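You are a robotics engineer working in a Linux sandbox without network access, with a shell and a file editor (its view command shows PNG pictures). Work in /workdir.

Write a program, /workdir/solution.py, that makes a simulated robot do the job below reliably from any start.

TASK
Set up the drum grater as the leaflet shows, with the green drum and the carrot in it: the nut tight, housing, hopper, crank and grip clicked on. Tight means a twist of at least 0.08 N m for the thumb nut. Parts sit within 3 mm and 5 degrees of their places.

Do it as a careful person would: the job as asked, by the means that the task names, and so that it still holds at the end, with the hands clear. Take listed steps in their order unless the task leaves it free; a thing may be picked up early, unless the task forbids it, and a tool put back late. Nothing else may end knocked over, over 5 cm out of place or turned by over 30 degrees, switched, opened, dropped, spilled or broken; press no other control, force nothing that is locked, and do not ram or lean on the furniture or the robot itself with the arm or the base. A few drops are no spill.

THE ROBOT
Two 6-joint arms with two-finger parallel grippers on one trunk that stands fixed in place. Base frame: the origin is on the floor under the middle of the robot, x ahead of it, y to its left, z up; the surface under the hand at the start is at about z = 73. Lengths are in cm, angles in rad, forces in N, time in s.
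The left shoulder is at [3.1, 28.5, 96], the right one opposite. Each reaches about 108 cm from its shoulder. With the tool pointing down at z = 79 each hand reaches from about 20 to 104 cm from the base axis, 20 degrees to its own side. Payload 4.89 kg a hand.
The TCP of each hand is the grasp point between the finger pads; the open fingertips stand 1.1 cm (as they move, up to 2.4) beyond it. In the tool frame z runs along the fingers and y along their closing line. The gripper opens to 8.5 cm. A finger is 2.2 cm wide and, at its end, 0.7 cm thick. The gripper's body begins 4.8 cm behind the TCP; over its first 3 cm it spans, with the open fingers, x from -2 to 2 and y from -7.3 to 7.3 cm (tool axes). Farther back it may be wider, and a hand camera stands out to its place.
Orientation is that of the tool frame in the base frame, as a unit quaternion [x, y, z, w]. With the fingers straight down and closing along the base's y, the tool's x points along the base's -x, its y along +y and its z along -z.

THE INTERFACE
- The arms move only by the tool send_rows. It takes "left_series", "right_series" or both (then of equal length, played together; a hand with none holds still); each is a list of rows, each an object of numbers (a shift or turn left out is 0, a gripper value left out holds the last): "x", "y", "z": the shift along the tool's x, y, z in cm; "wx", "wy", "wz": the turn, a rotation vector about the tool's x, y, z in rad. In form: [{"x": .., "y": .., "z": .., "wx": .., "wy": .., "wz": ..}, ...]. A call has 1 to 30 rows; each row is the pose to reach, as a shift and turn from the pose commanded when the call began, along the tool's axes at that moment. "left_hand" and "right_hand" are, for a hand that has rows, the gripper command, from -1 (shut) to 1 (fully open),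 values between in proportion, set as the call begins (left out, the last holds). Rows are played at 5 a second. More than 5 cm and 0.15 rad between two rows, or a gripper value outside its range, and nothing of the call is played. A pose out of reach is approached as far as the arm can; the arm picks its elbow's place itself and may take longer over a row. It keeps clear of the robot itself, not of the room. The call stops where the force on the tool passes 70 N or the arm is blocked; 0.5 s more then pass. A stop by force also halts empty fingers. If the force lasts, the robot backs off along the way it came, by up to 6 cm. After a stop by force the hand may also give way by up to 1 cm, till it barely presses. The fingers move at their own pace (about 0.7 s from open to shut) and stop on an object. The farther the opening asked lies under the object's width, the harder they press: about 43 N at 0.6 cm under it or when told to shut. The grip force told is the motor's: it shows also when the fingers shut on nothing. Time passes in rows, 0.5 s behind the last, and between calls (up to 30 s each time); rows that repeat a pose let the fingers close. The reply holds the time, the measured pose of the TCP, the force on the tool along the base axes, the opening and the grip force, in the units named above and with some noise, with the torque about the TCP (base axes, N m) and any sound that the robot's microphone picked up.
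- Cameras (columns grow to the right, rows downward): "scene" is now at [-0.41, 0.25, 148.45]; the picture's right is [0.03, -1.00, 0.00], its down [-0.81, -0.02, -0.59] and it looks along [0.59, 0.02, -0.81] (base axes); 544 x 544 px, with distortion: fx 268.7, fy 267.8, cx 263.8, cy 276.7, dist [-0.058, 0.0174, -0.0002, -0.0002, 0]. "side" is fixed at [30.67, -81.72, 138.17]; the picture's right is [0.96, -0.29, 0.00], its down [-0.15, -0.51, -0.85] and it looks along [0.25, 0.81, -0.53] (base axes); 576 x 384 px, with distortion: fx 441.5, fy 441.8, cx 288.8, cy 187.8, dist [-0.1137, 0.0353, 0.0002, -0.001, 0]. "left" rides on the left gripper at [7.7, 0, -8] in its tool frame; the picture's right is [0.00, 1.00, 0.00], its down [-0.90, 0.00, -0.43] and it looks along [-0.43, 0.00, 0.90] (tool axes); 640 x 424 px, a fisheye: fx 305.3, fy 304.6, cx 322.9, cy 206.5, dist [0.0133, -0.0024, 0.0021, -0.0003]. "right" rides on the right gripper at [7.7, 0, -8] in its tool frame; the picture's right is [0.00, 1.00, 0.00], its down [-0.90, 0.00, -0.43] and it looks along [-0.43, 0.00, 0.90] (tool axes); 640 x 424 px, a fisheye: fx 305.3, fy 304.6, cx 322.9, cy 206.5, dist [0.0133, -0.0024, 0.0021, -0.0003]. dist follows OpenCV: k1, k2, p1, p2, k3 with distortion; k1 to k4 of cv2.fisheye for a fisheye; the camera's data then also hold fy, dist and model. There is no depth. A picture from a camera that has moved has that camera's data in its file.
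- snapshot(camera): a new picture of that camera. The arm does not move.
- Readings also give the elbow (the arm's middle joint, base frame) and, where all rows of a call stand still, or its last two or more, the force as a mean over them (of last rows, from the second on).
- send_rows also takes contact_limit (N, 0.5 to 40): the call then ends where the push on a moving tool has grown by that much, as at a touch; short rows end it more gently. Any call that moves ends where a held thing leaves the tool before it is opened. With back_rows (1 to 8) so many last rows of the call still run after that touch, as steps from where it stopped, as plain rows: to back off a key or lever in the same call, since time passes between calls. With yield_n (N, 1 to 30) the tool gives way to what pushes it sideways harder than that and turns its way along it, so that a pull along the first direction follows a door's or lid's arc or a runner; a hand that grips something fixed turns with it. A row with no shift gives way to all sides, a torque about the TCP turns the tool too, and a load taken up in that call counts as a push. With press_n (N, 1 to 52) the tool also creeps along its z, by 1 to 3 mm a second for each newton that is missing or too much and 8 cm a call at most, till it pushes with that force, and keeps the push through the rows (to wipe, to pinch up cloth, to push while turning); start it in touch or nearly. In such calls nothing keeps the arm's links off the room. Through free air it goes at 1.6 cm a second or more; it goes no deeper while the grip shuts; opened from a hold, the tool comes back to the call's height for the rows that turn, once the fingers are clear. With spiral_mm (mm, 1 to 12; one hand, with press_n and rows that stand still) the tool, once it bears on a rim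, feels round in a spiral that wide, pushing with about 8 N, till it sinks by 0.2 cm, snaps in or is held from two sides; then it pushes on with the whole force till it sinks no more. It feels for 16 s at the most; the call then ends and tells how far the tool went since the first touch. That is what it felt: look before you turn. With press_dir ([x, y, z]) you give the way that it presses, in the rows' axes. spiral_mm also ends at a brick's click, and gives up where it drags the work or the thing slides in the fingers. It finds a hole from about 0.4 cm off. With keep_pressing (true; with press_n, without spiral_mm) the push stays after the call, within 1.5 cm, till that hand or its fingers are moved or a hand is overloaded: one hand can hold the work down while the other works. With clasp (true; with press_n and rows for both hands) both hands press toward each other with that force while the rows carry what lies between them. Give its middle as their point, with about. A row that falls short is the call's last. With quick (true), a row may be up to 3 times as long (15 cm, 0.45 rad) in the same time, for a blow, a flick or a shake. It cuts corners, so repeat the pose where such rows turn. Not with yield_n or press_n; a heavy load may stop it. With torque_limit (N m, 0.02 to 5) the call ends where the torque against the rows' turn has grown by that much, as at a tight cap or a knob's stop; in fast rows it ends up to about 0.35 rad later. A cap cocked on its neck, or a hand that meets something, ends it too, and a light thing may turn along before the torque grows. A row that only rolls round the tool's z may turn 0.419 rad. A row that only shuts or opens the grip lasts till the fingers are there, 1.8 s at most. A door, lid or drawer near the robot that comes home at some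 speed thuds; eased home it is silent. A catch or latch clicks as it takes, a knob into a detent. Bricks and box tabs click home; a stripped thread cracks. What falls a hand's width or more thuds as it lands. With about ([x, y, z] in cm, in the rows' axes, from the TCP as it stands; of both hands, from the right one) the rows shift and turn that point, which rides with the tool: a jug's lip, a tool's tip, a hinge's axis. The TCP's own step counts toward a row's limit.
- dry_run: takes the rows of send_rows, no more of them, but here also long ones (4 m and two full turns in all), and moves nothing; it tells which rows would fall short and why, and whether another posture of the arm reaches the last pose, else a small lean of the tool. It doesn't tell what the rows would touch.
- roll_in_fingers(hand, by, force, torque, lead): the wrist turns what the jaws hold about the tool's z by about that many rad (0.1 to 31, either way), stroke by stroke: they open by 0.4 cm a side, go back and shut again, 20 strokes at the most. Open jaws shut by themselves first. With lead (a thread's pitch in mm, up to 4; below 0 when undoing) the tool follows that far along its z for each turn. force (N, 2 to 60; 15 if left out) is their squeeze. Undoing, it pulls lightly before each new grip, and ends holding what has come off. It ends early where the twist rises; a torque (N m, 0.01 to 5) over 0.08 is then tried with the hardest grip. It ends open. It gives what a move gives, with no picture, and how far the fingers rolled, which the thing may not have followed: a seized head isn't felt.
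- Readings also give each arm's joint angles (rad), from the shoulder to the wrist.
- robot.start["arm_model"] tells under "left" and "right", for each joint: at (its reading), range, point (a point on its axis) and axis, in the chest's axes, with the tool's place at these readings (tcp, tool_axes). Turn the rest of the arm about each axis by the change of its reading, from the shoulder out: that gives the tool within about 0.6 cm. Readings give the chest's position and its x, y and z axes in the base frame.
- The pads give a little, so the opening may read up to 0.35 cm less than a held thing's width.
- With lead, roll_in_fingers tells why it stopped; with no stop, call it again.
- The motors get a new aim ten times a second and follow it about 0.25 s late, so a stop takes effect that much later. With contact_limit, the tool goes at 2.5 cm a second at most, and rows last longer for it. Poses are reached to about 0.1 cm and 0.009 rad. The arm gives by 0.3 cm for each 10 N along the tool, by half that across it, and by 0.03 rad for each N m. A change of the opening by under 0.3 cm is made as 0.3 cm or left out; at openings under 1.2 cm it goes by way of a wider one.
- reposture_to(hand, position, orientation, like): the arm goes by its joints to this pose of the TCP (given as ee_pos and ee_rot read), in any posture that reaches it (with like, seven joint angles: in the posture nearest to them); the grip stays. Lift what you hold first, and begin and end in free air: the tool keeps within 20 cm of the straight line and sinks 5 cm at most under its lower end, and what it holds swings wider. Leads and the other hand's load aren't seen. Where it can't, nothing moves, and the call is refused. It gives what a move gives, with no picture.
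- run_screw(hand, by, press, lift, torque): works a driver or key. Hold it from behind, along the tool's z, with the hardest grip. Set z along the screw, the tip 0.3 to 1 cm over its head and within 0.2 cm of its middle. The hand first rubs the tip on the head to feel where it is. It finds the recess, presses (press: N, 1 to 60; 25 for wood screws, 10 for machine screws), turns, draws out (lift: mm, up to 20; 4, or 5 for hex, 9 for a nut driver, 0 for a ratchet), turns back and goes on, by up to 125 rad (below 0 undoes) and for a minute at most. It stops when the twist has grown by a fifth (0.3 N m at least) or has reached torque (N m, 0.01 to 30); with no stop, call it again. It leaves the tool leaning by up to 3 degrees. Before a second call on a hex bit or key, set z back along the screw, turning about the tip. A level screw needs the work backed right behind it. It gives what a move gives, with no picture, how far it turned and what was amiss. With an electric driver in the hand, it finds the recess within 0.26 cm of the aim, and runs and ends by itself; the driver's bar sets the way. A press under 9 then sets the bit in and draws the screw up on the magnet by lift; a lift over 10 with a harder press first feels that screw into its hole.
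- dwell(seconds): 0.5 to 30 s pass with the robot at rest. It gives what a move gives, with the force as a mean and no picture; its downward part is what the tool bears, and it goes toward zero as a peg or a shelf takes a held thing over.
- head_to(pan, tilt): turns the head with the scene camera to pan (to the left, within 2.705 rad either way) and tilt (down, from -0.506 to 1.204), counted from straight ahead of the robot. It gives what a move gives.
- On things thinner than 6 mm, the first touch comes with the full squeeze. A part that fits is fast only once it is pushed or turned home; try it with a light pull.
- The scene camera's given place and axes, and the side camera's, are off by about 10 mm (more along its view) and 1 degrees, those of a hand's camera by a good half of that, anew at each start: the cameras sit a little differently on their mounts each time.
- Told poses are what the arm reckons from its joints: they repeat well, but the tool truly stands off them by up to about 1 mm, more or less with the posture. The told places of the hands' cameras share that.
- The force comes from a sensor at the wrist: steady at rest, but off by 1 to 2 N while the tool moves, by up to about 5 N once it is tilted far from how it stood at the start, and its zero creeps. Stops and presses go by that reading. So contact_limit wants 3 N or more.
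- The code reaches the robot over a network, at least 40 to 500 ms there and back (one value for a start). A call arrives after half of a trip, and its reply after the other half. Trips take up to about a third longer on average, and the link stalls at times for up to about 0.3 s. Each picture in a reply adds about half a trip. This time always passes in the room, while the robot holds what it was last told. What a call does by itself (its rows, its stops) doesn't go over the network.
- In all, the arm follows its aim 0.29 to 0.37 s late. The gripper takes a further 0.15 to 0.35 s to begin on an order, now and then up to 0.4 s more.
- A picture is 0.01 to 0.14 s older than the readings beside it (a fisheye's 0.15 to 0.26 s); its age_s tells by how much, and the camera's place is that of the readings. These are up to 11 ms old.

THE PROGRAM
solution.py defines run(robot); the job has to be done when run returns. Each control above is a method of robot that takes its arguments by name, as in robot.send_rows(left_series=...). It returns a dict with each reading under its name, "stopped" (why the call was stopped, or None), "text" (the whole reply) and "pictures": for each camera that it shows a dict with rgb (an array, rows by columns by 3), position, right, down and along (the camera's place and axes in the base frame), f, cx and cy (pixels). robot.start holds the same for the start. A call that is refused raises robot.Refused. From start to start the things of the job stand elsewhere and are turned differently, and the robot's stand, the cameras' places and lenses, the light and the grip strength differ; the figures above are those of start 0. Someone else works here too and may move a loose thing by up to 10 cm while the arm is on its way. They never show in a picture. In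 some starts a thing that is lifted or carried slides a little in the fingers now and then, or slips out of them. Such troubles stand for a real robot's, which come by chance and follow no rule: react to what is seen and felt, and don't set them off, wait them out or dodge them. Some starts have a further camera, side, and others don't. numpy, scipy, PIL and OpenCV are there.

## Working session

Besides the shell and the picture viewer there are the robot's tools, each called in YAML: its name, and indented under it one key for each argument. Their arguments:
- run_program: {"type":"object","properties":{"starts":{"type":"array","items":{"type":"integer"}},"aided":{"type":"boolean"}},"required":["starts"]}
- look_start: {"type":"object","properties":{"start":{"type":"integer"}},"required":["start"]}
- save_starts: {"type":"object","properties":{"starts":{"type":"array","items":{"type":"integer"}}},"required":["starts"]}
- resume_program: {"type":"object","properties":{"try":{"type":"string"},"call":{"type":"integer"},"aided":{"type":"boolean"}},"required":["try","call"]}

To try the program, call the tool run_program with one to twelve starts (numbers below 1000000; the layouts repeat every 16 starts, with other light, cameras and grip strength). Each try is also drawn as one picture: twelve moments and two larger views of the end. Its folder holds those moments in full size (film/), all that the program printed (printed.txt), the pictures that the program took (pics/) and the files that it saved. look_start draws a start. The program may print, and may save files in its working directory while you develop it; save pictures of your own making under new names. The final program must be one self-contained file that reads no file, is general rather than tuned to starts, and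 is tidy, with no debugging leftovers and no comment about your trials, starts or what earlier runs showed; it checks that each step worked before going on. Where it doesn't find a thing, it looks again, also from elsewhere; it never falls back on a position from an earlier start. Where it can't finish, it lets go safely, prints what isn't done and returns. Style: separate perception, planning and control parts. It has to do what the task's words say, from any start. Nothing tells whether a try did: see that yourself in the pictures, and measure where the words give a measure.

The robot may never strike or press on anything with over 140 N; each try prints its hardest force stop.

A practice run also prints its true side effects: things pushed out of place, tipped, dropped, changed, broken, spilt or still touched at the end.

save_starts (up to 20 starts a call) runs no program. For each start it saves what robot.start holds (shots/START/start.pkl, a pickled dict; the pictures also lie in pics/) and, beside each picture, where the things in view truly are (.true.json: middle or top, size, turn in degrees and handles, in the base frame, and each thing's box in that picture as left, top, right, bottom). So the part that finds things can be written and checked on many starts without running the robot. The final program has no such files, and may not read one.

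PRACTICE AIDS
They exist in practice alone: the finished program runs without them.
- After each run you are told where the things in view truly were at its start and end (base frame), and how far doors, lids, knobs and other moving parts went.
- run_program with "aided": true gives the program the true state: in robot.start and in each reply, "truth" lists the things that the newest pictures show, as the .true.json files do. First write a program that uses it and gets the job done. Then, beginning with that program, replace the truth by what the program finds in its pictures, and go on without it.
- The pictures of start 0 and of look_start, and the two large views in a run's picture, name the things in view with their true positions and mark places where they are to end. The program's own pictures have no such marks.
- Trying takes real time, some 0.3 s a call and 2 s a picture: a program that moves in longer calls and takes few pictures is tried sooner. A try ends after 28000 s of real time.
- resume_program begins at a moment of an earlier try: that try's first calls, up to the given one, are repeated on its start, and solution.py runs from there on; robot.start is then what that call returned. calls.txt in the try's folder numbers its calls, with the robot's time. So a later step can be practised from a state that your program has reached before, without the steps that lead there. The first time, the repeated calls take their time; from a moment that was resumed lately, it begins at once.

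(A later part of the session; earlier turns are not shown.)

```bash
cd /workdir; ls; wc -l src/*.py dev/*.py
```

```text
__pycache__
dev
pics
runs
shots
solution.py
src
start0
tab.py
    80 src/00_head.py
   146 src/10_solid.py
   125 src/12_parts.py
   171 src/20_view.py
   220 src/24_fit.py
    72 src/40_kin.py
   254 src/42_world.py
    71 src/44_grasp.py
   214 src/46_transfer.py
    79 src/50_find.py
   133 src/60_control.py
   232 src/70_survey.py
   328 src/80_work.py
    55 src/90_job.py
    30 dev/base0.py
    31 dev/base1.py
    24 dev/lib.py
    15 dev/m1.py
    11 dev/m2.py
    22 dev/m3.py
    34 dev/m4.py
    68 dev/measure.py
    14 dev/mont.py
   106 dev/run_dev.py
    17 dev/run_survey.py
    43 dev/shapes_param.py
     9 dev/sub.py
    34 dev/sv.py
    26 dev/t1.py
     3 dev/t2.py
    13 dev/t3.py
    13 dev/t4.py
    16 dev/t5.py
     8 dev/t6.py
    28 dev/t7.py
    10 dev/t8.py
    10 dev/t9.py
  2765 total
```

```bash
cd /workdir; cat src/80_work.py
```

```text
class Handler:
    """Takes loose parts up and sets them down."""

    def __init__(self, body, scout):
        self.body, self.scout, self.world = body, scout, body.world
        self.grasps = {}

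    def grip(self, name, hold, tool):
        """Goes in from where the hand stands back, shuts the fingers and checks that they stop at the part's width."""
        body, hand = self.body, hold.hand
        body.line(hand, tool @ shift(0, 0, 1 - BACK_OFF))
        blocked = body.line(hand, tool, 0.5, contact_limit=8)
        if not blocked:
            body.rest(hand, 2, opening=0)
        if blocked or abs(self.world.gaps[hand] - hold.grasp.width) > 0.45:
            self.open_and_back_off(hand, hold.opening)
            raise Setback(f'the fingers missed the {name}')

    def take(self, name, hold, tool):
        world, hand = self.world, hold.hand
        self.grip(name, hold, tool)
        self.grasps[hand] = hold.grasp
        self.scout.gripped[hand] = inverse(self.body.tool(hand)) @ world.poses.pop(name)
        world.held[hand] = name, self.scout.gripped[hand]

    def pick(self, name, hold, views):
        body, world, hand = self.body, self.world, hold.hand
        body.park(other(hand))
        body.travel(hand, hold.tool @ shift(0, 0, -BACK_OFF), hold.opening)
        self.scout.confirm(name, views + [body.picture(hand)])
        self.take(name, hold, hold.moved_with(name, world.poses[name]))
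        if body.line(hand, shift(0, 0, 4) @ body.tool(hand), 1.5):
            raise Setback(f'the {name} could not be lifted')
        self.check_hold(hand, [body.picture(hand)])

    def has_lost(self, hand):
        return self.world.gaps[hand] < self.grasps[hand].width - max(0.25, 0.3 * self.grasps[hand].width)

    def check_hold(self, hand, views):
        if self.has_lost(hand) or self.scout.measure_held(hand, views) < 0.2:
            raise Setback(f'the {self.world.held[hand][0]} has slipped')

    def present_grasp(self, hand):
        """The planned grasp or, if the part has slid, the one that the hand has now."""
        (name, lies), planned = self.world.held[hand], self.grasps[hand]
        if alike(name, lies, inverse(planned.tool), 0.25, 4 * DEG):
            return planned
        lies = nearest_twin(name, lies, inverse(planned.tool))
        return Grasp(inverse(lies), planned.width, angle_between(lies[:3, 2], -Z) / DEG, planned.cost)

    def open_and_back_off(self, hand, opening):
        self.body.rest(hand, 2, opening)
        self.body.line(hand, self.body.tool(hand) @ shift(0, 0, -BACK_OFF), 1.5)

    def let_go(self, hand, opening):
        world = self.world
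        name = world.held[hand][0]
        world.poses[name], world.held[hand] = world.where(name), None
        self.open_and_back_off(hand, opening)

    def tool_for(self, hand, T, like):
        """The tool's pose that puts the held part at a pose, turned as nearly as can be like another."""
        name, lies = self.world.held[hand]
        return nearest_twin(name, T, like @ lies) @ inverse(lies)

    def set_down(self, hold):
        body, hand = self.body, hold.hand
        body.travel(hand, shift(0, 0, 4) @ hold.tool)
        self.scout.measure_held(hand, [body.picture(hand)])
        tool = self.tool_for(hand, hold.part, hold.tool)
        if not body.line(hand, shift(0, 0, 0.8) @ tool, 0.5, contact_limit=6):
            body.line(hand, shift(0, 0, -0.6) @ tool, 0.1, contact_limit=4)
        self.let_go(hand, hold.opening)

    def put_aside(self, hand):
        """Sets the held part down at a free place."""
        name = self.world.held[hand][0]
        self.body.park(other(hand))
        hold = resting_hold(Space(self.world, hand), name, self.present_grasp(hand))
        if not hold:
            raise Setback(f'there is no place to set the {name} down')
        self.set_down(hold)

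    def plan(self, name):
        """The holds for the next move of a loose part; the left hand lets the drum go if the right one needs help."""
        cost, take, leave = plan_transfer(self.world, name)
        if self.world.steadying and cost > 9:
            self.release_drum()
            cost, take, leave = plan_transfer(self.world, name)
        return take, leave

    def fetch(self, name):
        """Gets a loose part into a hand, held so that it can go to its seat."""
        world = self.world
        for _ in range(5):
            planned = world.poses[name]
            take, leave = self.plan(name)
            views = self.scout.examine(take.hand if take else self.scout.free_hand(planned[:3, 3]), name)
            if not take or not alike(name, planned, world.poses[name], 0.4, 5 * DEG):
                take, leave = self.plan(name)
            if not take:
                raise Setback(f'there is no way to take the {name}')
            self.pick(name, take, views)
            if not leave:
                return
            self.set_down(leave)
        raise Setback(f'the {name} cannot be held as its seat needs it')

    def retake(self, name):
        """Takes hold of a part that is partly in its seat; gives the hold."""
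        world, seat = self.world, SEATS[name]
        for hand in seat.hands:
            hold = seat_site(Space(world, hand, [name], making_way=True), name, at=world.poses[name]).best()
            if hold:
                self.body.park(other(hand))
                self.body.travel(hand, hold.tool @ shift(0, 0, -BACK_OFF), hold.opening)
                return hold
        raise Setback(f'there is no way to take the {name} in its seat')

    def release_drum(self):
        if self.world.steadying:
            self.world.steadying = False
            self.open_and_back_off('left', 7.5)

    def steady_drum(self):
        """Holds the drum in the housing by its flange, and pushes it home."""
        if not self.world.steadying:
            hold = self.retake('drum')
            self.grip('drum', hold, hold.tool)
            self.world.steadying = True
            self.scout.measure_base('crank', self.scout.look_at_seat('bush'))
        self.body.press('left', SEATS['drum'].way(self.world), 4, 4)


THREAD_PITCH = 0.125
FREE_RUN = 26.0   # how far in rad the nut can be spun on without meeting the crank
TIGHT = 0.2       # the twist in N m to which it is done up


class Fitter:
    """Puts parts in their seats."""

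    def __init__(self, body, scout, handler):
        self.body, self.scout, self.handler, self.world = body, scout, handler, body.world

    def short_of(self, name):
        """How far the held part still is from where it is to be let go."""
        return SEATS[name].miss(self.world, self.world.where(name))[0] - SEATS[name].drop

    def line_up(self, hand, name):
        """Brings the held part before its seat, measuring both; gives the hold at the seat."""
        body, world, scout, handler, seat = self.body, self.world, self.scout, self.handler, SEATS[name]
        hold = seat_site(Space(world, hand, making_way=True), name, [handler.present_grasp(hand)]).best()
        if not hold:
            raise Setback(f'the {name} cannot reach its seat as it is held')

        def before_seat(distance):
            return shift(-seat.way(world) * (seat.lead + distance)) @ handler.tool_for(hand, seat.release(world), hold.tool)

        body.park(other(hand))
        body.travel(hand, before_seat(STANDOFF + 3))
        views = [body.picture(hand)]
        handler.check_hold(hand, views)
        scout.measure_base(name, views)
        body.line(hand, before_seat(STANDOFF), 1.5)
        now = [body.picture(hand)]
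        if name == 'drum':
            mouth = carry(world.poses['housing'], -5.0 * X)
            now += filter(None, [scout.look('right', mouth, 22, np.arctan2(world.stand[1, 1], world.stand[0, 1]) + 0.5, 55 * DEG)])
        handler.check_hold(hand, now)
        scout.measure_base(name, views + now)
        body.line(hand, before_seat(0.3), 1.0)
        return hold

    def advance(self, hand, name, beyond):
        """Moves the held part toward a little beyond its place, until it touches."""
        seat, body = SEATS[name], self.body
        distance = self.short_of(name) + beyond
        for stretch, pace in ((distance - 2.5, 0.35), (min(distance, 2.5), 0.15)):
            if stretch > 0 and body.line(hand, shift(seat.way(self.world) * stretch) @ body.tool(hand), pace, contact_limit=5):
                return

    def wiggle(self, hand, way, radius):
        """Pushes lightly while giving way sideways, going round a small circle and rocking about the way."""
        body = self.body
        middle, across = body.eased(hand, way), axes(way, Z + 0.1 * X)[:, :2]
        centre = self.world.where(self.world.held[hand][0])[:3, 3]
        phases = np.linspace(0, 2 * np.pi, 10) if radius else []
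        poses = [shift(radius * across @ [np.cos(a), np.sin(a)]) @ turn(way * 0.25 * radius * np.sin(2 * a), centre) @ middle
                 for a in phases]
        body.play(hand, poses + [middle] * 4, **body.pressing(hand, way, 7))

    def slide_in(self, hand, name):
        """Slides the held part into its seat, feeling round where it is held up; tells whether it got there."""
        seat, way = SEATS[name], SEATS[name].way(self.world)
        slack = 0.4 if seat.push or name == 'pusher' else 0.2
        self.advance(hand, name, 0 if seat.drop else 0.3)
        radii = [0, 0.08, 0.15]
        while radii and self.short_of(name) > slack and not seat.drop and not self.handler.has_lost(hand):
            before, radius = self.short_of(name), radii.pop(0)
            if radius and before > seat.lead - 0.5:
                self.body.press(hand, way, 7, 3, spiral_mm=4)
                radii = []
            else:
                self.wiggle(hand, way, radius)
            if slack < self.short_of(name) < before - 0.4:
                self.advance(hand, name, 0.3)
                radii = [0, 0.08, 0.15]
        return self.short_of(name) < slack + 0.25 and not self.handler.has_lost(hand)

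    def click(self, hand, name):
        """Pushes the held part until it clicks; tells whether that was heard. The crank is pushed against the left hand."""
        body, seat = self.body, SEATS[name]

        def push(force, rows):
            body.clasp(force, rows) if name == 'crank' else body.press(hand, seat.way(self.world), force, rows)

        for share in (1.0, 1.35):
            if 'snap' not in body.sounds:
                push(share * seat.push, 7)
        push(1.5, 6)
        return 'snap' in body.sounds

    def screw_on(self, hand, hold):
        """Turns the nut on, stroke by stroke, until the drum takes a tight twist; tells whether it did."""
        body, world = self.body, self.world
        axis, centre = SEATS['nut'].way(world), SEATS['nut'].home(world)[:3, 3]
        first, last = free_turn(Space(world, hand), body.tool(hand), axis, centre, hold.opening)
        self.advance(hand, 'nut', -0.5)
        nominal, angle, turned = body.tool(hand), 0.0, 0.0

        def swing_to(goal, step, **options):
            nonlocal angle
            angles = np.linspace(angle, goal, 2 + int(abs(goal - angle) / step))[1:]
            depth = (body.tool(hand) - nominal)[:3, 3] @ axis
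            lead = THREAD_PITCH / (2 * np.pi) * (angles - angle) * (goal > angle)
            stopped = body.play(hand, [shift(axis * (depth + d)) @ turn(axis * a, centre) @ nominal
                                       for a, d in zip(angles, lead)], **options)
            reached = rotation_vector(body.tool(hand) @ inverse(turn(axis * angles[-1]) @ nominal)) @ axis + angles[-1]
            angle = reached - 2 * np.pi * (reached > angles[-1] + 0.3)
            return stopped

        def twist():
            body.rest('left', 3)
            return body.twist('left', -axis, centre)

        while turned < 2.5 * FREE_RUN:
            if angle > last - 0.3:
                body.rest(hand, 1, hold.opening)
                swing_to(first, 0.4, quick=True)
                body.rest(hand, 1, 0)
                if self.handler.has_lost(hand):
                    return False
            begun = angle
            if turned < 4:
                stopped = swing_to(min(last, angle + 4), 0.14, press_n=5, press_dir=[float(c) for c in axis @ body.tool(hand)[:3, :3]])
            elif turned + last - angle < FREE_RUN:
                stopped = swing_to(last, 0.4, quick=True, torque_limit=0.3)
            else:
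                stopped = swing_to(last, 0.14, torque_limit=TIGHT)
            turned += max(angle - begun, 0.2)
            if stopped and twist() > 0.5 * TIGHT:
                for _ in range(6):
                    if min(twist(), twist()) > TIGHT:
                        return turned > 0.5 * FREE_RUN
                    swing_to(angle + 0.04, 0.02)
        return False

    def refit_housing(self):
        """Presses the housing on again after its clip has come undone."""
        body, handler = self.body, self.handler
        handler.release_drum()
        name = 'hopper' if 'hopper' in self.world.fitted else 'housing'
        hold = handler.retake(name)
        handler.grip(name, hold, hold.tool)
        body.tare(hold.hand)
        self.click(hold.hand, 'housing')
        body.popped = False
        handler.open_and_back_off(hold.hand, hold.opening)

    def withdraw(self, hand, name):
        seat = SEATS[name]
        distance = seat.lead + STANDOFF - self.short_of(name)
        if distance > 0:
            self.body.line(hand, shift(-seat.way(self.world) * distance) @ self.body.tool(hand), 0.4, contact_limit=12)

    def fit(self, name):
        """One attempt at one of the leaflet's steps."""
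        body, world, scout, handler, seat = self.body, self.world, self.scout, self.handler, SEATS[name]
        backed = seat.base in ('drum', 'crank')
        if body.popped and 'housing' in world.fitted and not world.holder(name):
            self.refit_housing()
        if not backed:
            handler.release_drum()
        if not world.holder(name) and name not in world.poses:
            scout.hunt(name)
        begun = not world.holder(name) and seat.begun(world, world.poses[name])
        if not world.holder(name) and not begun:
            handler.fetch(name)
        if backed:
            handler.steady_drum()
        if begun:
            hold = handler.retake(name)
            handler.take(name, hold, hold.tool)
        else:
            hold = self.line_up(world.holder(name), name)
        hand = hold.hand
        body.tare(*(HANDS if backed else [hand]))
        if name == 'nut':
            done = self.screw_on(hand, hold)
        else:
            if not self.slide_in(hand, name):
                self.withdraw(hand, name)
                raise Setback(f'the {name} did not go into its seat')
            if name == 'grip':
                handler.release_drum()
            done = not seat.push or self.click(hand, name)
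        if name == 'drum':
            world.poses[name], world.held[hand], world.steadying = world.where(name), None, True
        else:
            handler.let_go(hand, hold.opening)
        if seat.drop:
            world.poses[name] = seat.home(world)
        if not scout.seated(name, scout.look_at_seat(name)) or not done:
            raise Setback(f'the {name} is not home')
        world.fitted.append(name)
```

```bash
cd /workdir; cat src/60_control.py src/90_job.py
```

```text
# ---------------------------------------------------------------- control

class Setback(Exception):
    """Something went otherwise than planned; the step may be tried again."""


GIVE = 0.03   # how far in cm an arm gives for each newton


class Body:
    """Drives the arms and keeps the world's record of them up to date."""

    def __init__(self, robot, world):
        self.robot, self.world = robot, world
        self.mounts = {hand: Mount() for hand in HANDS}
        self.reading = dict(robot.start)
        self.zeros = {hand: np.zeros((2, 3)) for hand in HANDS}
        self.sounds = ''
        self.popped = False   # whether a clip was heard to come undone
        self.note(robot.start)

    def note(self, reply):
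        self.reading.update(reply)
        heard = str(reply.get('heard') or '')
        self.sounds += heard
        self.popped = self.popped or 'pop' in heard
        for hand in HANDS:
            self.world.joints[hand] = np.array(self.reading[hand + '_joint angles'])[[0, 1, 3, 4, 5, 6]]
            self.world.gaps[hand] = float(self.reading[hand + '_finger_gap'])
            self.world.tools[hand] = pose(Rotation.from_quat(self.reading[hand + '_ee_rot']).as_matrix(),
                                          self.reading[hand + '_ee_pos'])
        return reply

    def tool(self, hand):
        return self.world.tools[hand]

    def wrench(self, hand):
        """The force on a tool and the torque about its TCP, counted from the last taring."""
        return np.array([self.reading[hand + '_force'], self.reading[hand + '_wrist_torque']], float) - self.zeros[hand]

    def tare(self, *hands):
        """Takes what the hands feel now for no load, and begins to listen anew."""
        self.play_together({hand: [self.tool(hand)] * 3 for hand in hands})
        self.sounds = ''
        for hand in hands:
            self.zeros[hand] += self.wrench(hand)

    def twist(self, hand, axis, point):
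        """The torque in N m that a hand puts on an axis through a point."""
        force, torque = self.wrench(hand)
        return float(-(torque + np.cross(self.tool(hand)[:3, 3] - point, force) / 100) @ axis)

    def play_together(self, series, **options):
        """Sends each hand's tool poses as rows; gives the reason if the robot stopped."""
        for first in range(0, max(map(len, series.values())), 30):
            for hand, poses in series.items():
                steps = inverse(self.tool(hand)) @ poses[first:first + 30]
                options[hand + '_series'] = [dict(zip(('x', 'y', 'z', 'wx', 'wy', 'wz'), map(float, [*T[:3, 3], *rotation_vector(T)])))
                                             for T in steps]
            reply = self.note(self.robot.send_rows(**options))
            if reply['stopped']:
                return reply['stopped']
        return None

    def play(self, hand, poses, opening=None, **options):
        if opening is not None:
            options[hand + '_hand'] = float(np.clip(2 * opening / WIDEST - 1, -1, 1))
        return self.play_together({hand: poses}, **options)

    def line(self, hand, goal, pace=3.0, about=(0, 0, 0), **options):
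        """Moves a point of the tool straight to where it is at the goal, by so many cm a row."""
        here = self.tool(hand)
        about = np.asarray(about, float)
        step = offset(here, goal, about)
        distance, angle = apart(here, goal)
        count = max(1, int(np.ceil(max(distance / pace, angle / min(0.13, 0.06 * pace)))))
        return self.play(hand, [shift(k * step[:3]) @ turn(k * step[3:], carry(here, about)) @ here
                                for k in np.minimum(1, np.arange(1, count + 2) / count)], **options)

    def rest(self, hand, rows=1, opening=None):
        """Stands still, for the fingers to move or for a steady force reading."""
        return self.play(hand, [self.tool(hand)] * rows, opening)

    def travel(self, hand, goal, opening=None, without=()):
        """Takes the tool, and what it holds, to a pose by a free path."""
        world, arm = self.world, self.world.arms[hand]
        start, end = world.joints[hand], arm.solve(goal)[0]
        if np.isnan(end).any():
            raise Setback('out of reach')
        gap = max(world.gaps[hand], opening or 0)
        path = plan_path(Space(world, hand, without), start, end, gap, world.held[hand])
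        if path is None:
            raise Setback('no free path')
        q = np.concatenate([joint_line(arm, a, b) for a, b in zip([start] + path, path)] + [[end]])
        stopped = self.play(hand, arm.forward(q)[0], opening)
        if stopped:
            raise Setback(stopped)
        distance, angle = apart(self.tool(hand), goal)
        if distance > 0.25 or angle > 0.012:
            self.line(hand, goal)
            distance, angle = apart(self.tool(hand), goal)
        if distance > 1.0 or angle > 0.06:
            raise Setback('the arm fell short')

    def park(self, hand):
        """Takes an empty hand to its own side, out of the other's way."""
        if not self.world.busy(hand) and apart(self.tool(hand), PARKED[hand])[0] > 2:
            self.travel(hand, PARKED[hand])

    def pressing(self, hand, way, force):
        """The options of a call in which a hand keeps pushing along a direction."""
        return dict(press_n=force, press_dir=[float(c) for c in way @ self.tool(hand)[:3, :3]])

    def eased(self, hand, way):
        """The tool's pose, shifted so that it gives way to the force across a direction."""
        force = self.wrench(hand)[0]
        return shift(np.clip(GIVE * (force - way * (force @ way)), -0.2, 0.2)) @ self.tool(hand)

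    def press(self, hand, way, force, rows=5, **options):
        """Pushes along a direction with a set force."""
        return self.play(hand, [self.tool(hand)] * rows, **self.pressing(hand, way, force), **options)

    def clasp(self, force, rows=5):
        """Presses both hands toward each other."""
        return self.play_together({hand: [self.tool(hand)] * rows for hand in HANDS}, press_n=force, clasp=True)

    def picture(self, hand):
        view = View(self.robot.snapshot(camera=hand)['pictures'][hand], self.mounts[hand], round(self.world.gaps[hand], 1))
        if self.world.board is not None:
            view.balance(board_points(self.world.board))
        return view


# ---------------------------------------------------------------- job

ATTEMPTS = 7


class Job:
    """Works through the leaflet."""

    def __init__(self, robot, world=None):
        self.world = world or World(robot.start)
        self.body = Body(robot, self.world)
        self.scout = Scout(self.body)
        self.handler = Handler(self.body, self.scout)
        self.fitter = Fitter(self.body, self.scout, self.handler)

    def prepare(self):
        self.scout.find_stand()
        self.scout.survey()
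        self.scout.take_stock()

    def step(self, name):
        for attempt in range(ATTEMPTS):
            try:
                if attempt:
                    self.recover(name, attempt)
                return self.fitter.fit(name)
            except Setback as setback:
                print(f'{name}: {setback}')
        raise Setback(f'the {name} could not be fitted')

    def recover(self, name, attempt):
        """Sorts out what became of a part after a setback."""
        world, handler = self.world, self.handler
        hand = world.holder(name)
        if hand:
            self.body.rest(hand, 3)
            if handler.has_lost(hand):
                handler.let_go(hand, handler.grasps[hand].opening(1.0))
            elif attempt % 2 == 0:
                handler.put_aside(hand)

    def finish(self):
        self.handler.release_drum()
        for hand in HANDS:
            self.body.park(hand)


def run(robot):
    job = Job(robot)
    job.prepare()
    for name in SEATS:
        job.step(name)
    job.finish()
```

```bash
cd /workdir; cat src/70_survey.py src/46_transfer.py
```

```text
PLAY = {   # how far a fitted part may be off its seat: along its axes, and about them
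    'housing': (0.05, 0.004),
    'drum': ((0.06, 0.06, 0.04), (0.01, 0.01, 0.1)),
    'crank': ((0.04, 0.04, 0.08), (0.008, 0.008, 0.2)),
}


class Scout:
    """Moves the cameras and tells the world what they find."""

    def __init__(self, body):
        self.body, self.world = body, body.world
        self.views = []
        self.gripped = {}   # by hand, how its part lay in the fingers when they shut or when it last slid

    def look(self, hand, point, distance, heading, slant, without=()):
        """A picture of a point from about this side and this far, or None if the camera cannot get there."""
        world = self.world
        wishes = sorted(itertools.product((0, 12, -12, 25, -25, 45, -45, 70, -70), (0, 8, -8, 16, 26), (0, 3, 7, 12), (0, 40, -40, 90, -90)),
                        key=lambda w: abs(w[0]) / 25 + abs(w[1]) / 10 + w[2] / 4 + abs(w[3]) / 50)
        tools = np.array([camera_at(point, slanted(heading + h * DEG, slant + s * DEG), distance + d, r * DEG) for h, s, d, r in wishes])
        q = world.arms[hand].solve(tools)
        space = Space(world, hand, without)
        usable = [i for i in np.nonzero(strain(q) < 0.9)[0][:250]]
        tries = 0
        for i in usable:
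            if tries < 4 and space.clearance(q[i], world.gaps[hand], world.held[hand])[0] > 1.5:
                tries += 1
                try:
                    self.body.travel(hand, tools[i], without=without)
                except Setback as setback:
                    if str(setback) != 'no free path':
                        raise
                    continue
                return self.body.picture(hand)
        return None

    def heading_from(self, hand, point):
        arm = self.world.arms[hand]
        x, y, _ = point - arm.base * arm.mirror
        return np.arctan2(y, x)

    def find_stand(self):
        """Finds the stand from afar, then sets each camera's mount right by looking at it from several sides."""
        body, world = self.body, self.world
        for hand in HANDS:
            body.park(hand)
        views = []
        spots = list(itertools.product(range(36, 100, 12), range(-48, 49, 12)))
        for x, y in ((62, 10), (75, 22), (50, 25)):
            for hand, side in zip(HANDS, (1, -1)):
                point = np.array([x, y * side, world.level])
                views += filter(None, [self.look(hand, point, 40, -0.8 * side, 28 * DEG)])
            found = settle('stand', candidates('stand', views, spots, 12, lambda spot: [world.level], count=4), views, prior=UPRIGHT)
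            if found and found[0][0] > 0.33:
                break
        else:
            raise Setback('the stand is not to be seen')
        world.board = world.poses['stand'] = found[0][1]
        for view in views:
            view.balance(board_points(world.board))
        self.views = views

    def survey(self):
        """Pictures of the whole work place, and close ones of the stand, which set the cameras' mounts right."""
        body, world = self.body, self.world
        world.poses['pot'] = world.stand @ shift(48, 29, -BOARD_THICK)
        world.poses['leaflet'] = world.stand @ shift(-25, 16, -BOARD_THICK)
        ahead = np.arctan2(world.stand[1, 1], world.stand[0, 1])
        close = []
        for hand, side in zip(HANDS, (-1, 1)):
            body.park(other(hand))
            for x, y in ((31, -13), (31, 10), (10, 12), (10, -14)):
                point = carry(world.stand, np.array([x * side - 2.0, y, 0]))
                heading = (ahead + self.heading_from(hand, point)) / 2
                self.views += filter(None, [self.look(hand, point, 27, heading, 20 * DEG)])
            point = carry(world.stand, np.array([-3.0, 0, 3]))
            for around, slant, distance in ((-45, 35, 20), (15, 12, 21), (75, 42, 19)):
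                close += filter(None, [self.look(hand, point, distance, ahead + side * around * DEG, slant * DEG)])
        self.views += close
        stand = refine(SHAPES['stand'], world.stand, self.views[:2] + close,
                       (10, 8, 6, 5, 4, 3, 3, 2, 2, 1.5, 1.5, 1, 1, 1), UPRIGHT, calibrate=True)
        world.board = world.poses['stand'] = refine(SHAPES['stand'], stand, self.views, FINE, UPRIGHT, calibrate=True)
        world.level = world.board[2, 3]

    def take_stock(self):
        """Finds the leaflet and all loose parts."""
        world = self.world
        fit, T = locate_leaflet(world, self.views)
        if fit > LIKELY:
            world.poses['leaflet'] = T
        for name in LOOSE_PARTS:
            fit, T = locate(world, name, self.views, work_spots(world, 6.0))
            if fit > LIKELY:
                world.poses[name] = T
                if name in RESTING_ON:
                    world.poses[name.split()[-1] + ' rack:' + name] = rack_under(world, name)

    def hunt(self, name, around=None):
        """Searches for a part in new pictures: near where it was last, then everywhere."""
        world = self.world
        world.poses.pop(name, None)
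        everywhere = work_spots(world, 6.0)
        rounds = [[carry(world.board, np.array([x, y, 0.0])) for x in xs for y in (-13, 11)]
                  for xs in ((-33, -12, 8, 29), (-42, -22, -2, 18, 36))]
        if around is not None:
            rounds.insert(0, [around + np.array([x, y, 0]) for x, y in ((-5, 6), (-5, -6), (6, 0))])
        for n, points in enumerate(rounds):
            views = []
            for point in points:
                hand = self.free_hand(point)
                point = np.array([*point[:2], world.level])
                views += filter(None, [self.look(hand, point, 27, self.heading_from(hand, point) + 0.5 * (n % 2), 15 * DEG)])
            spots = everywhere[np.linalg.norm(everywhere[:, None] - np.array(points)[:, :2], axis=2).min(axis=1) < 18]
            fit, T = locate(world, name, views, spots)
            if fit > SURE or fit > LIKELY and n:
                world.poses[name] = T
                return
        raise Setback(f'the {name} is not to be seen')

    def free_hand(self, point):
        """The free hand nearest to a point; the other one makes way."""
        hand = min((h for h in HANDS if not self.world.busy(h)), key=lambda h: point[1] * self.world.arms[h].mirror[1])
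        self.body.park(other(hand))
        return hand

    def examine(self, hand, name):
        """Measures a loose part from nearby. If it is not there any more, it is searched for."""
        world, shape = self.world, SHAPES[name]
        T = world.poses[name]
        middle = carry(T, shape.centre)
        heading = self.heading_from(hand, middle)
        self.body.park(other(hand))
        views = [self.look(hand, middle, 15 + 0.6 * shape.radius, heading + side * 50 * DEG, 32 * DEG) for side in (-1, 1)]
        views = [view for view in views if view]
        fit, found = locate(world, name, views, [middle[:2]], 3.0, [T, T @ turn(X * np.pi, shape.centre)])
        if fit < LIKELY:
            self.hunt(name, middle)
            raise Setback(f'the {name} was moved')
        world.poses[name] = measure_lying(world, name, found, views)
        return views

    def confirm(self, name, views):
        """Checks by the last of some views that a loose part is still in its place, and measures it by all."""
        world, shape = self.world, SHAPES[name]
        T = world.poses[name]
        blockers = in_the_way(world.blockers(name), views, carry(T, shape.centre), shape.radius)
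        seen = refine(shape, T, views[-1:], FINE, stiffness(0.1, 0.02), blockers)
        if quality(shape, seen, views[-1:], blockers) < 0.3 or not alike(name, T, seen, 0.35, 8 * DEG):
            raise Setback(f'the {name} was moved')
        world.poses[name] = measure_lying(world, name, T, views)

    def measure_held(self, hand, views):
        """Measures how the part lies in the fingers, and follows it if it has slid; gives the quality of the fit."""
        world = self.world
        name, tool = world.held[hand][0], self.body.tool(hand)
        shape, expected = SHAPES[name], tool @ self.gripped[hand]
        blockers = in_the_way(world.blockers(name), views, tool[:3, 3], shape.radius)
        pivot = carry(inverse(expected), carry(tool, Z * 1.5))
        sight = axes(carry(tool, Z * 1.5) - views[0].camera[:3, 3], tool[:3, 0])

        def fitted(start, shifts, turns):
            T = refine(shape, start, views, COARSE, stiffness(shifts, turns, sight), blockers, expected, pivot=pivot)
            return quality(shape, T, views, blockers), T

        fit, T = fitted(expected, (0.08, 0.05, 0.025 * len(views)), (0.008, 0.015, 0.012))
        if fit < 0.55 or not alike(name, expected, T, 0.15, 3 * DEG):
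            slides = [shift(x, 0, z) @ turn(Y * a * DEG, Z * 1.5) for x, z, a in (
                (0, 0, 0), (0.6, 0, 0), (-0.6, 0, 0), (0, 0.6, 0), (0, -0.6, 0), (0, 0, 10), (0, 0, -10), (0, 0, 22), (0, 0, -22))]
            best = max((fitted(tool @ slide @ self.gripped[hand], (0.4, 0.05, 0.4), (0.04, 0.3, 0.04)) for slide in slides),
                       key=lambda result: result[0])
            if best[0] > fit + 0.08:
                fit, T = best
                self.gripped[hand] = inverse(tool) @ T
        world.held[hand] = name, inverse(tool) @ T
        return fit

    def measure_stand(self, views):
        """Measures the stand anew, which a push may have shifted; gives the quality of the fit."""
        world = self.world
        shape = SHAPES['stand with housing' if 'housing' in world.fitted else 'stand']
        blockers = in_the_way(world.blockers('stand', 'housing') if 'housing' in world.fitted else world.blockers('stand'),
                              views, carry(world.stand, shape.centre), shape.radius)
        T = refine(shape, world.stand, views, COARSE, stiffness((0.15, 0.15, 0.08), (0.001, 0.001, 0.008)), blockers)
        world.move('stand', T)
        return quality(shape, T, views, blockers)

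    def measure_fitted(self, name, views, shifts, turns):
        """Measures a part that lies within some spreads of its seat, however rolled; gives the quality of the fit."""
        world, shape = self.world, SHAPES[name]
        T, expected = world.poses[name], SEATS[name].home(world)
        if name in ('drum', 'crank') or shape.folds > 1:
            expected = expected @ turn(Z * roll_to(expected, T))
        blockers = in_the_way(world.blockers(name), views, carry(T, shape.centre), shape.radius)
        T = refine(shape, T, views, COARSE, stiffness(shifts, turns, T[:3, :3]), blockers, expected,
                   pivot=shape.centre * Z)
        fit = quality(shape, T, views, blockers)
        if fit > 0.2:
            world.move(name, T)
        return fit

    def measure_base(self, name, views):
        """Measures the parts that lead from the stand to a part's seat."""
        base = SEATS[name].base
        if base == 'stand':
            self.measure_stand(views)
        else:
            self.measure_base(base, views)
            self.measure_fitted(base, views, *PLAY[base])

    def look_at_seat(self, name):
        """Pictures that show how far a part is in its seat."""
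        world = self.world
        home = SEATS[name].home(world)
        middle = carry(home, Z * 6.0 if name == 'drum' else SHAPES[name].centre)
        ahead = np.arctan2(world.stand[1, 1], world.stand[0, 1])
        hand = 'left' if name == 'bowl' else 'right'
        self.body.park(other(hand))
        sides = ((0, 0),) if name == 'carrot' else ((-10, 45), (-70, 45)) if name == 'bowl' else ((10, 55), (70, 55))
        views = [self.look(hand, middle, 17, ahead + around * DEG, slant * DEG) for around, slant in sides]
        return [view for view in views if view]

    def seated(self, name, views):
        """Whether the views show a part in its seat."""
        world = self.world
        self.measure_base(name, views)
        fit = self.measure_fitted(name, views, 0.3, (0.05, 0.05, 0.1))
        short, aside, tilt = SEATS[name].miss(world, world.poses[name])
        loose = 2.0 if name in ('carrot', 'pusher') else 1.0
        return fit > 0.3 and np.hypot(short, aside) < 0.35 * loose and tilt < 6 * DEG * loose


class Seat:
    """The place of a part: on which other part, where on it, and how it goes there.

    The part moves along its own z axis, in the given sense, and overlaps its base over the last 'lead' cm.
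    It may need a push of some newtons to click, or be let go some cm above its place."""

    def __init__(self, base, at, lead, sense=-1, push=0, drop=0.0, hands=HANDS):
        self.base, self.at, self.lead, self.sense = base, at, lead, sense
        self.push, self.drop, self.hands = push, drop, hands

    def home(self, world):
        base = world.where(self.base)
        if self.base == 'drum':
            base = nearest_twin('drum', base, SEATS['drum'].home(world))
        return base @ self.at

    def release(self, world):
        """The pose at which the fingers let the part go."""
        return self.home(world) @ shift(0, 0, self.drop)

    def way(self, world):
        return self.sense * self.home(world)[:3, 2]

    def miss(self, world, T):
        """How far a pose is from home: short of it along the way, to the side, and in tilt."""
        local = inverse(self.home(world)) @ T
        return -self.sense * local[2, 3], np.hypot(*local[:2, 3]), angle_between(local[:3, 2], Z)

    def begun(self, world, T):
        """Whether a part at this pose is at least partly in its seat."""
        if self.base not in world.fitted:
            return False
        short, aside, tilt = self.miss(world, T)
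        return -0.8 < short < self.lead + self.drop and aside < 0.7 and tilt < 15 * DEG


SEATS = {   # in the leaflet's order
    'bowl': Seat('stand', shift(-7.48, 0, PLATE_TOP), 0.5),
    'housing': Seat('stand', HOUSING_ON_STAND, 1.95, push=32),
    'drum': Seat('housing', pose(axes(X, -Z), (-5.2, 0, 0)), 11.6, sense=1, hands=('left',)),
    'bush': Seat('drum', shift(0, 0, 8.85), 3.95, hands=('right',)),
    'crank': Seat('drum', shift(0, 0, 10.6), 2.2, push=26, hands=('right',)),
    'nut': Seat('drum', shift(0, 0, 11.8), 1.0, hands=('right',)),
    'grip': Seat('crank', shift(6.4, 0, 0.75), 2.05, push=22, hands=('right',)),
    'hopper': Seat('housing', shift(0, 0, 7.04), 1.2, push=28),
    'carrot': Seat('housing', shift(0, 0, 2.6), 2.7, drop=5.4),
    'pusher': Seat('housing', shift(0, 0, 6.18), 4.45),
}
BACK_OFF = 5.0    # how far the open hand stands back before and after a hold
STANDOFF = 2.0    # how far a part stands before its base when it is lined up


class Hold:
    """A grasp at one place: the tool's pose there, and how wide the fingers may open."""

    def __init__(self, hand, grasp, tool, opening, part):
        self.hand, self.grasp, self.tool, self.opening, self.part = hand, grasp, tool, opening, part

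    def moved_with(self, name, T):
        """The tool's pose for the same hold on the part at a slightly different pose."""
        return nearest_twin(name, T, self.part) @ inverse(self.part) @ self.tool


class Site:
    """All holds of one hand on a part at one pose, by grasp and by twin, with their costs.

    A hold's clearance is checked only when a plan asks for that hold."""

    def __init__(self, space, name, T, way=-Z, travel=4.0, grasps=None, slacks=(2.2, 1.4, 0.9), upright=0.7):
        self.space, self.T, self.way, self.travel, self.slacks = space, T, way, travel, slacks
        self.grasps = grasps or grasps_of(name)
        self.tools = T @ twins(name) @ np.array([g.tool for g in self.grasps])[:, None]
        q = space.arm.solve(self.tools)
        cost = strain(q) + 0.04 * np.abs(q - space.world.joints[space.hand]).sum(axis=1)
        self.cost = cost.reshape(self.tools.shape[:2]) + upright * (1 + self.tools[..., 2, 2])
        for tools, grasp, cost in zip(self.tools, self.grasps, self.cost):
            lowest = (tools[:, 2, :3] @ gripper_corners(round(grasp.width, 1)).T).min(axis=1) + tools[:, 2, 3]
            cost[np.isnan(cost) | (tools[:, 2, 2] > 0.12) | (lowest < space.world.level - BOARD_THICK)] = np.inf
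        self.openings = np.full(self.cost.shape, np.nan)

    def check(self, g):
        """Checks the cheapest hold with a grasp; tells whether that had been done before."""
        if np.isnan(self.openings[g]).all():
            self.cost[g, self.space.fingers_blocked(self.tools[g], self.grasps[g].width)] = np.inf
        k = self.cost[g].argmin()
        if not np.isnan(self.openings[g, k]):
            return True
        if np.isinf(self.cost[g, k]):
            return False
        grasp, G = self.grasps[g], self.tools[g, k]
        drawn = [shift(-self.way * d) @ G for d in np.linspace(0, self.travel, 2 + int(self.travel / 3))]
        closed = self.space.along([drawn], grasp.width)[0][0]
        options = [(np.inf, 0.0)]
        for slack in self.slacks if closed > 0.05 else ():
            room = self.space.along([[G @ shift(0, 0, -d) for d in (0, BACK_OFF / 2, BACK_OFF)]], grasp.opening(slack))[0][0]
            if room > 0.05:
                tightness = np.interp(min(room, closed), (0.05, 0.2, 0.6), (2.0, 0.6, 0))
                options.append((0.4 * (self.slacks[0] - slack) + tightness, grasp.opening(slack)))
            if room >= min(0.6, closed):
                break
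        extra, self.openings[g, k] = min(options)
        self.cost[g, k] += extra
        return False

    def hold(self, g):
        k = self.cost[g].argmin()
        return Hold(self.space.hand, self.grasps[g], self.tools[g, k], self.openings[g, k], self.T)

    def best(self):
        """The cheapest free hold, or None."""
        while np.isfinite(self.cost.min()):
            g = (self.cost.min(axis=1) + [grasp.cost for grasp in self.grasps]).argmin()
            if self.check(g):
                return self.hold(g)
        return None


def seat_site(space, name, grasps=None, at=None):
    """The holds that bring a part into its seat, or that take it at a pose in which it is there already."""
    seat, world = SEATS[name], space.world
    T, travel = (seat.release(world), seat.lead + STANDOFF) if at is None else (at, 0.0)
    site = Site(space, name, T, seat.way(world), travel, grasps, (1.6, 1.0, 0.5), 0.2)
    if name == 'nut':
        site.cost += np.array([3.0 * (g.tilt > 5) + g.tilt / 60 for g in site.grasps])[:, None]
    if name == 'crank':   # it clicks on only under a push through its hub
        site.cost[[g.width < 1.5 for g in site.grasps]] = np.inf
    return site


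def resting_poses(world, name):
    """(cost, pose) for ways to set a part down, at the roomiest place on each third of the board."""
    shape, poses = SHAPES[name], []
    tree = cKDTree(np.concatenate([carry(T, thing.skin)[:, :2] for thing, T in world.things([name])]))
    spots = board_points(world.board)
    room = np.minimum(np.minimum(tree.query(spots[:, :2])[0], 1 - world.off_board(spots)), 10)
    merit = room - 0.05 * np.hypot(spots[:, 0] - 55, spots[:, 1])
    spots = [spots[third[merit[third].argmax()]] for third in np.array_split(np.arange(len(spots)), 3)]
    for spot, (rank, up) in itertools.product(spots, enumerate(RESTS[name][:SAFE_RESTS.get(name, 3)])):
        level = turn(swing(up, Z) if up[2] > -0.999 else X * np.pi)
        for a in np.arange(0, 2 * np.pi / (shape.folds if abs(up[2]) > 0.999 else 1), np.pi / 4):
            R = (turn(Z * a) @ level)[:3, :3]
            rise = -((shape.corners - shape.centre) @ R[2]).min()
            T = pose(R, spot + Z * rise - R @ shape.centre)
            outline = carry(T, shape.corners)
            if tree.query(outline[:, :2])[0].min() > 1.5 and world.off_board(outline).max() < -0.5:
                poses.append((0.6 * min(rank, 2), T))
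    return poses


def resting_hold(space, name, grasp):
    """The best hold for setting down a part that is held with a grasp, or None."""
    for _, T in sorted(resting_poses(space.world, name), key=lambda rest: rest[0]):
        hold = Site(space, name, T, grasps=[grasp]).best()
        if hold:
            return hold
    return None


def free_turn(space, tool, axis, centre, opening):
    """How far back and how far on the open hand can turn about an axis, as two angles."""
    ends = []
    for sense in (-1, 1):
        angles = sense * np.arange(0, 5.6, 0.1)
        q = space.arm.solve([shift(axis * 1.0) @ turn(axis * a, centre) @ tool for a in angles])
        fine = (np.abs(np.diff(q, axis=0)).max(axis=1) < 0.35) & (space.clearance(q[1:], opening) > 0.02) & (q[1:, 2] > 0.3)
        ends.append(angles[np.append(fine, False).argmin()])
    return max(ends[0], ends[1] - 5.6), ends[1]


SAFE_RESTS = {'bowl': 1, 'housing': 4, 'drum': 1}
SET_DOWN_COST = 3.0


def cheapest_route(places, grasp_costs):
    """The cheapest chain of moves from the first place to the last, as (cost, [(from site, to site, grasp)]).

    A place is (cost of stopping there, {hand: site})."""
    while True:
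        costs = np.array([[sites[hand].cost.min(axis=1) if hand in sites else grasp_costs + np.inf for hand in HANDS]
                          for _, sites in places]).reshape(len(places), -1)
        moves = (costs + np.tile(grasp_costs, 2))[:, None] + costs
        lengths = moves.min(axis=2) + [stop for stop, _ in places]
        totals, before = dijkstra(np.where(np.isfinite(lengths), lengths + 1e-6, 0), indices=0, return_predecessors=True)
        if not np.isfinite(totals[-1]):
            return np.inf, []
        route, to = [], len(places) - 1
        while to:
            hand, g = divmod(moves[before[to], to].argmin(), len(grasp_costs))
            route.insert(0, (places[before[to]][1][HANDS[hand]], places[to][1][HANDS[hand]], g))
            to = before[to]
        if all([site.check(g) for *sites, g in route for site in sites]):
            return totals[-1], route


def plan_transfer(world, name):
    """The cost of bringing a part to its seat, the hold to take it by, and the hold to set it down by first, if any."""
    spaces = {hand: Space(world, hand, [name], making_way=True) for hand in HANDS if not world.busy(hand)}
    grasp_costs = np.array([g.cost for g in grasps_of(name)])

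    def place(stop, T):
        return stop, {hand: Site(space, name, T) for hand, space in spaces.items()}

    first = place(0, world.poses[name])
    last = 0, {hand: seat_site(spaces[hand], name) for hand in SEATS[name].hands}
    cost, route = cheapest_route([first, last], grasp_costs)
    if cost > SET_DOWN_COST + 2 and any(site.best() for site in first[1].values()):
        stops = [place(SET_DOWN_COST + extra, T) for extra, T in resting_poses(world, name)]
        cost, route = cheapest_route([first, *stops, last], grasp_costs)
    if not route:
        return cost, None, None
    take, leave, g = route[0]
    return cost, take.hold(g), leave.hold(g) if len(route) > 1 else None
```

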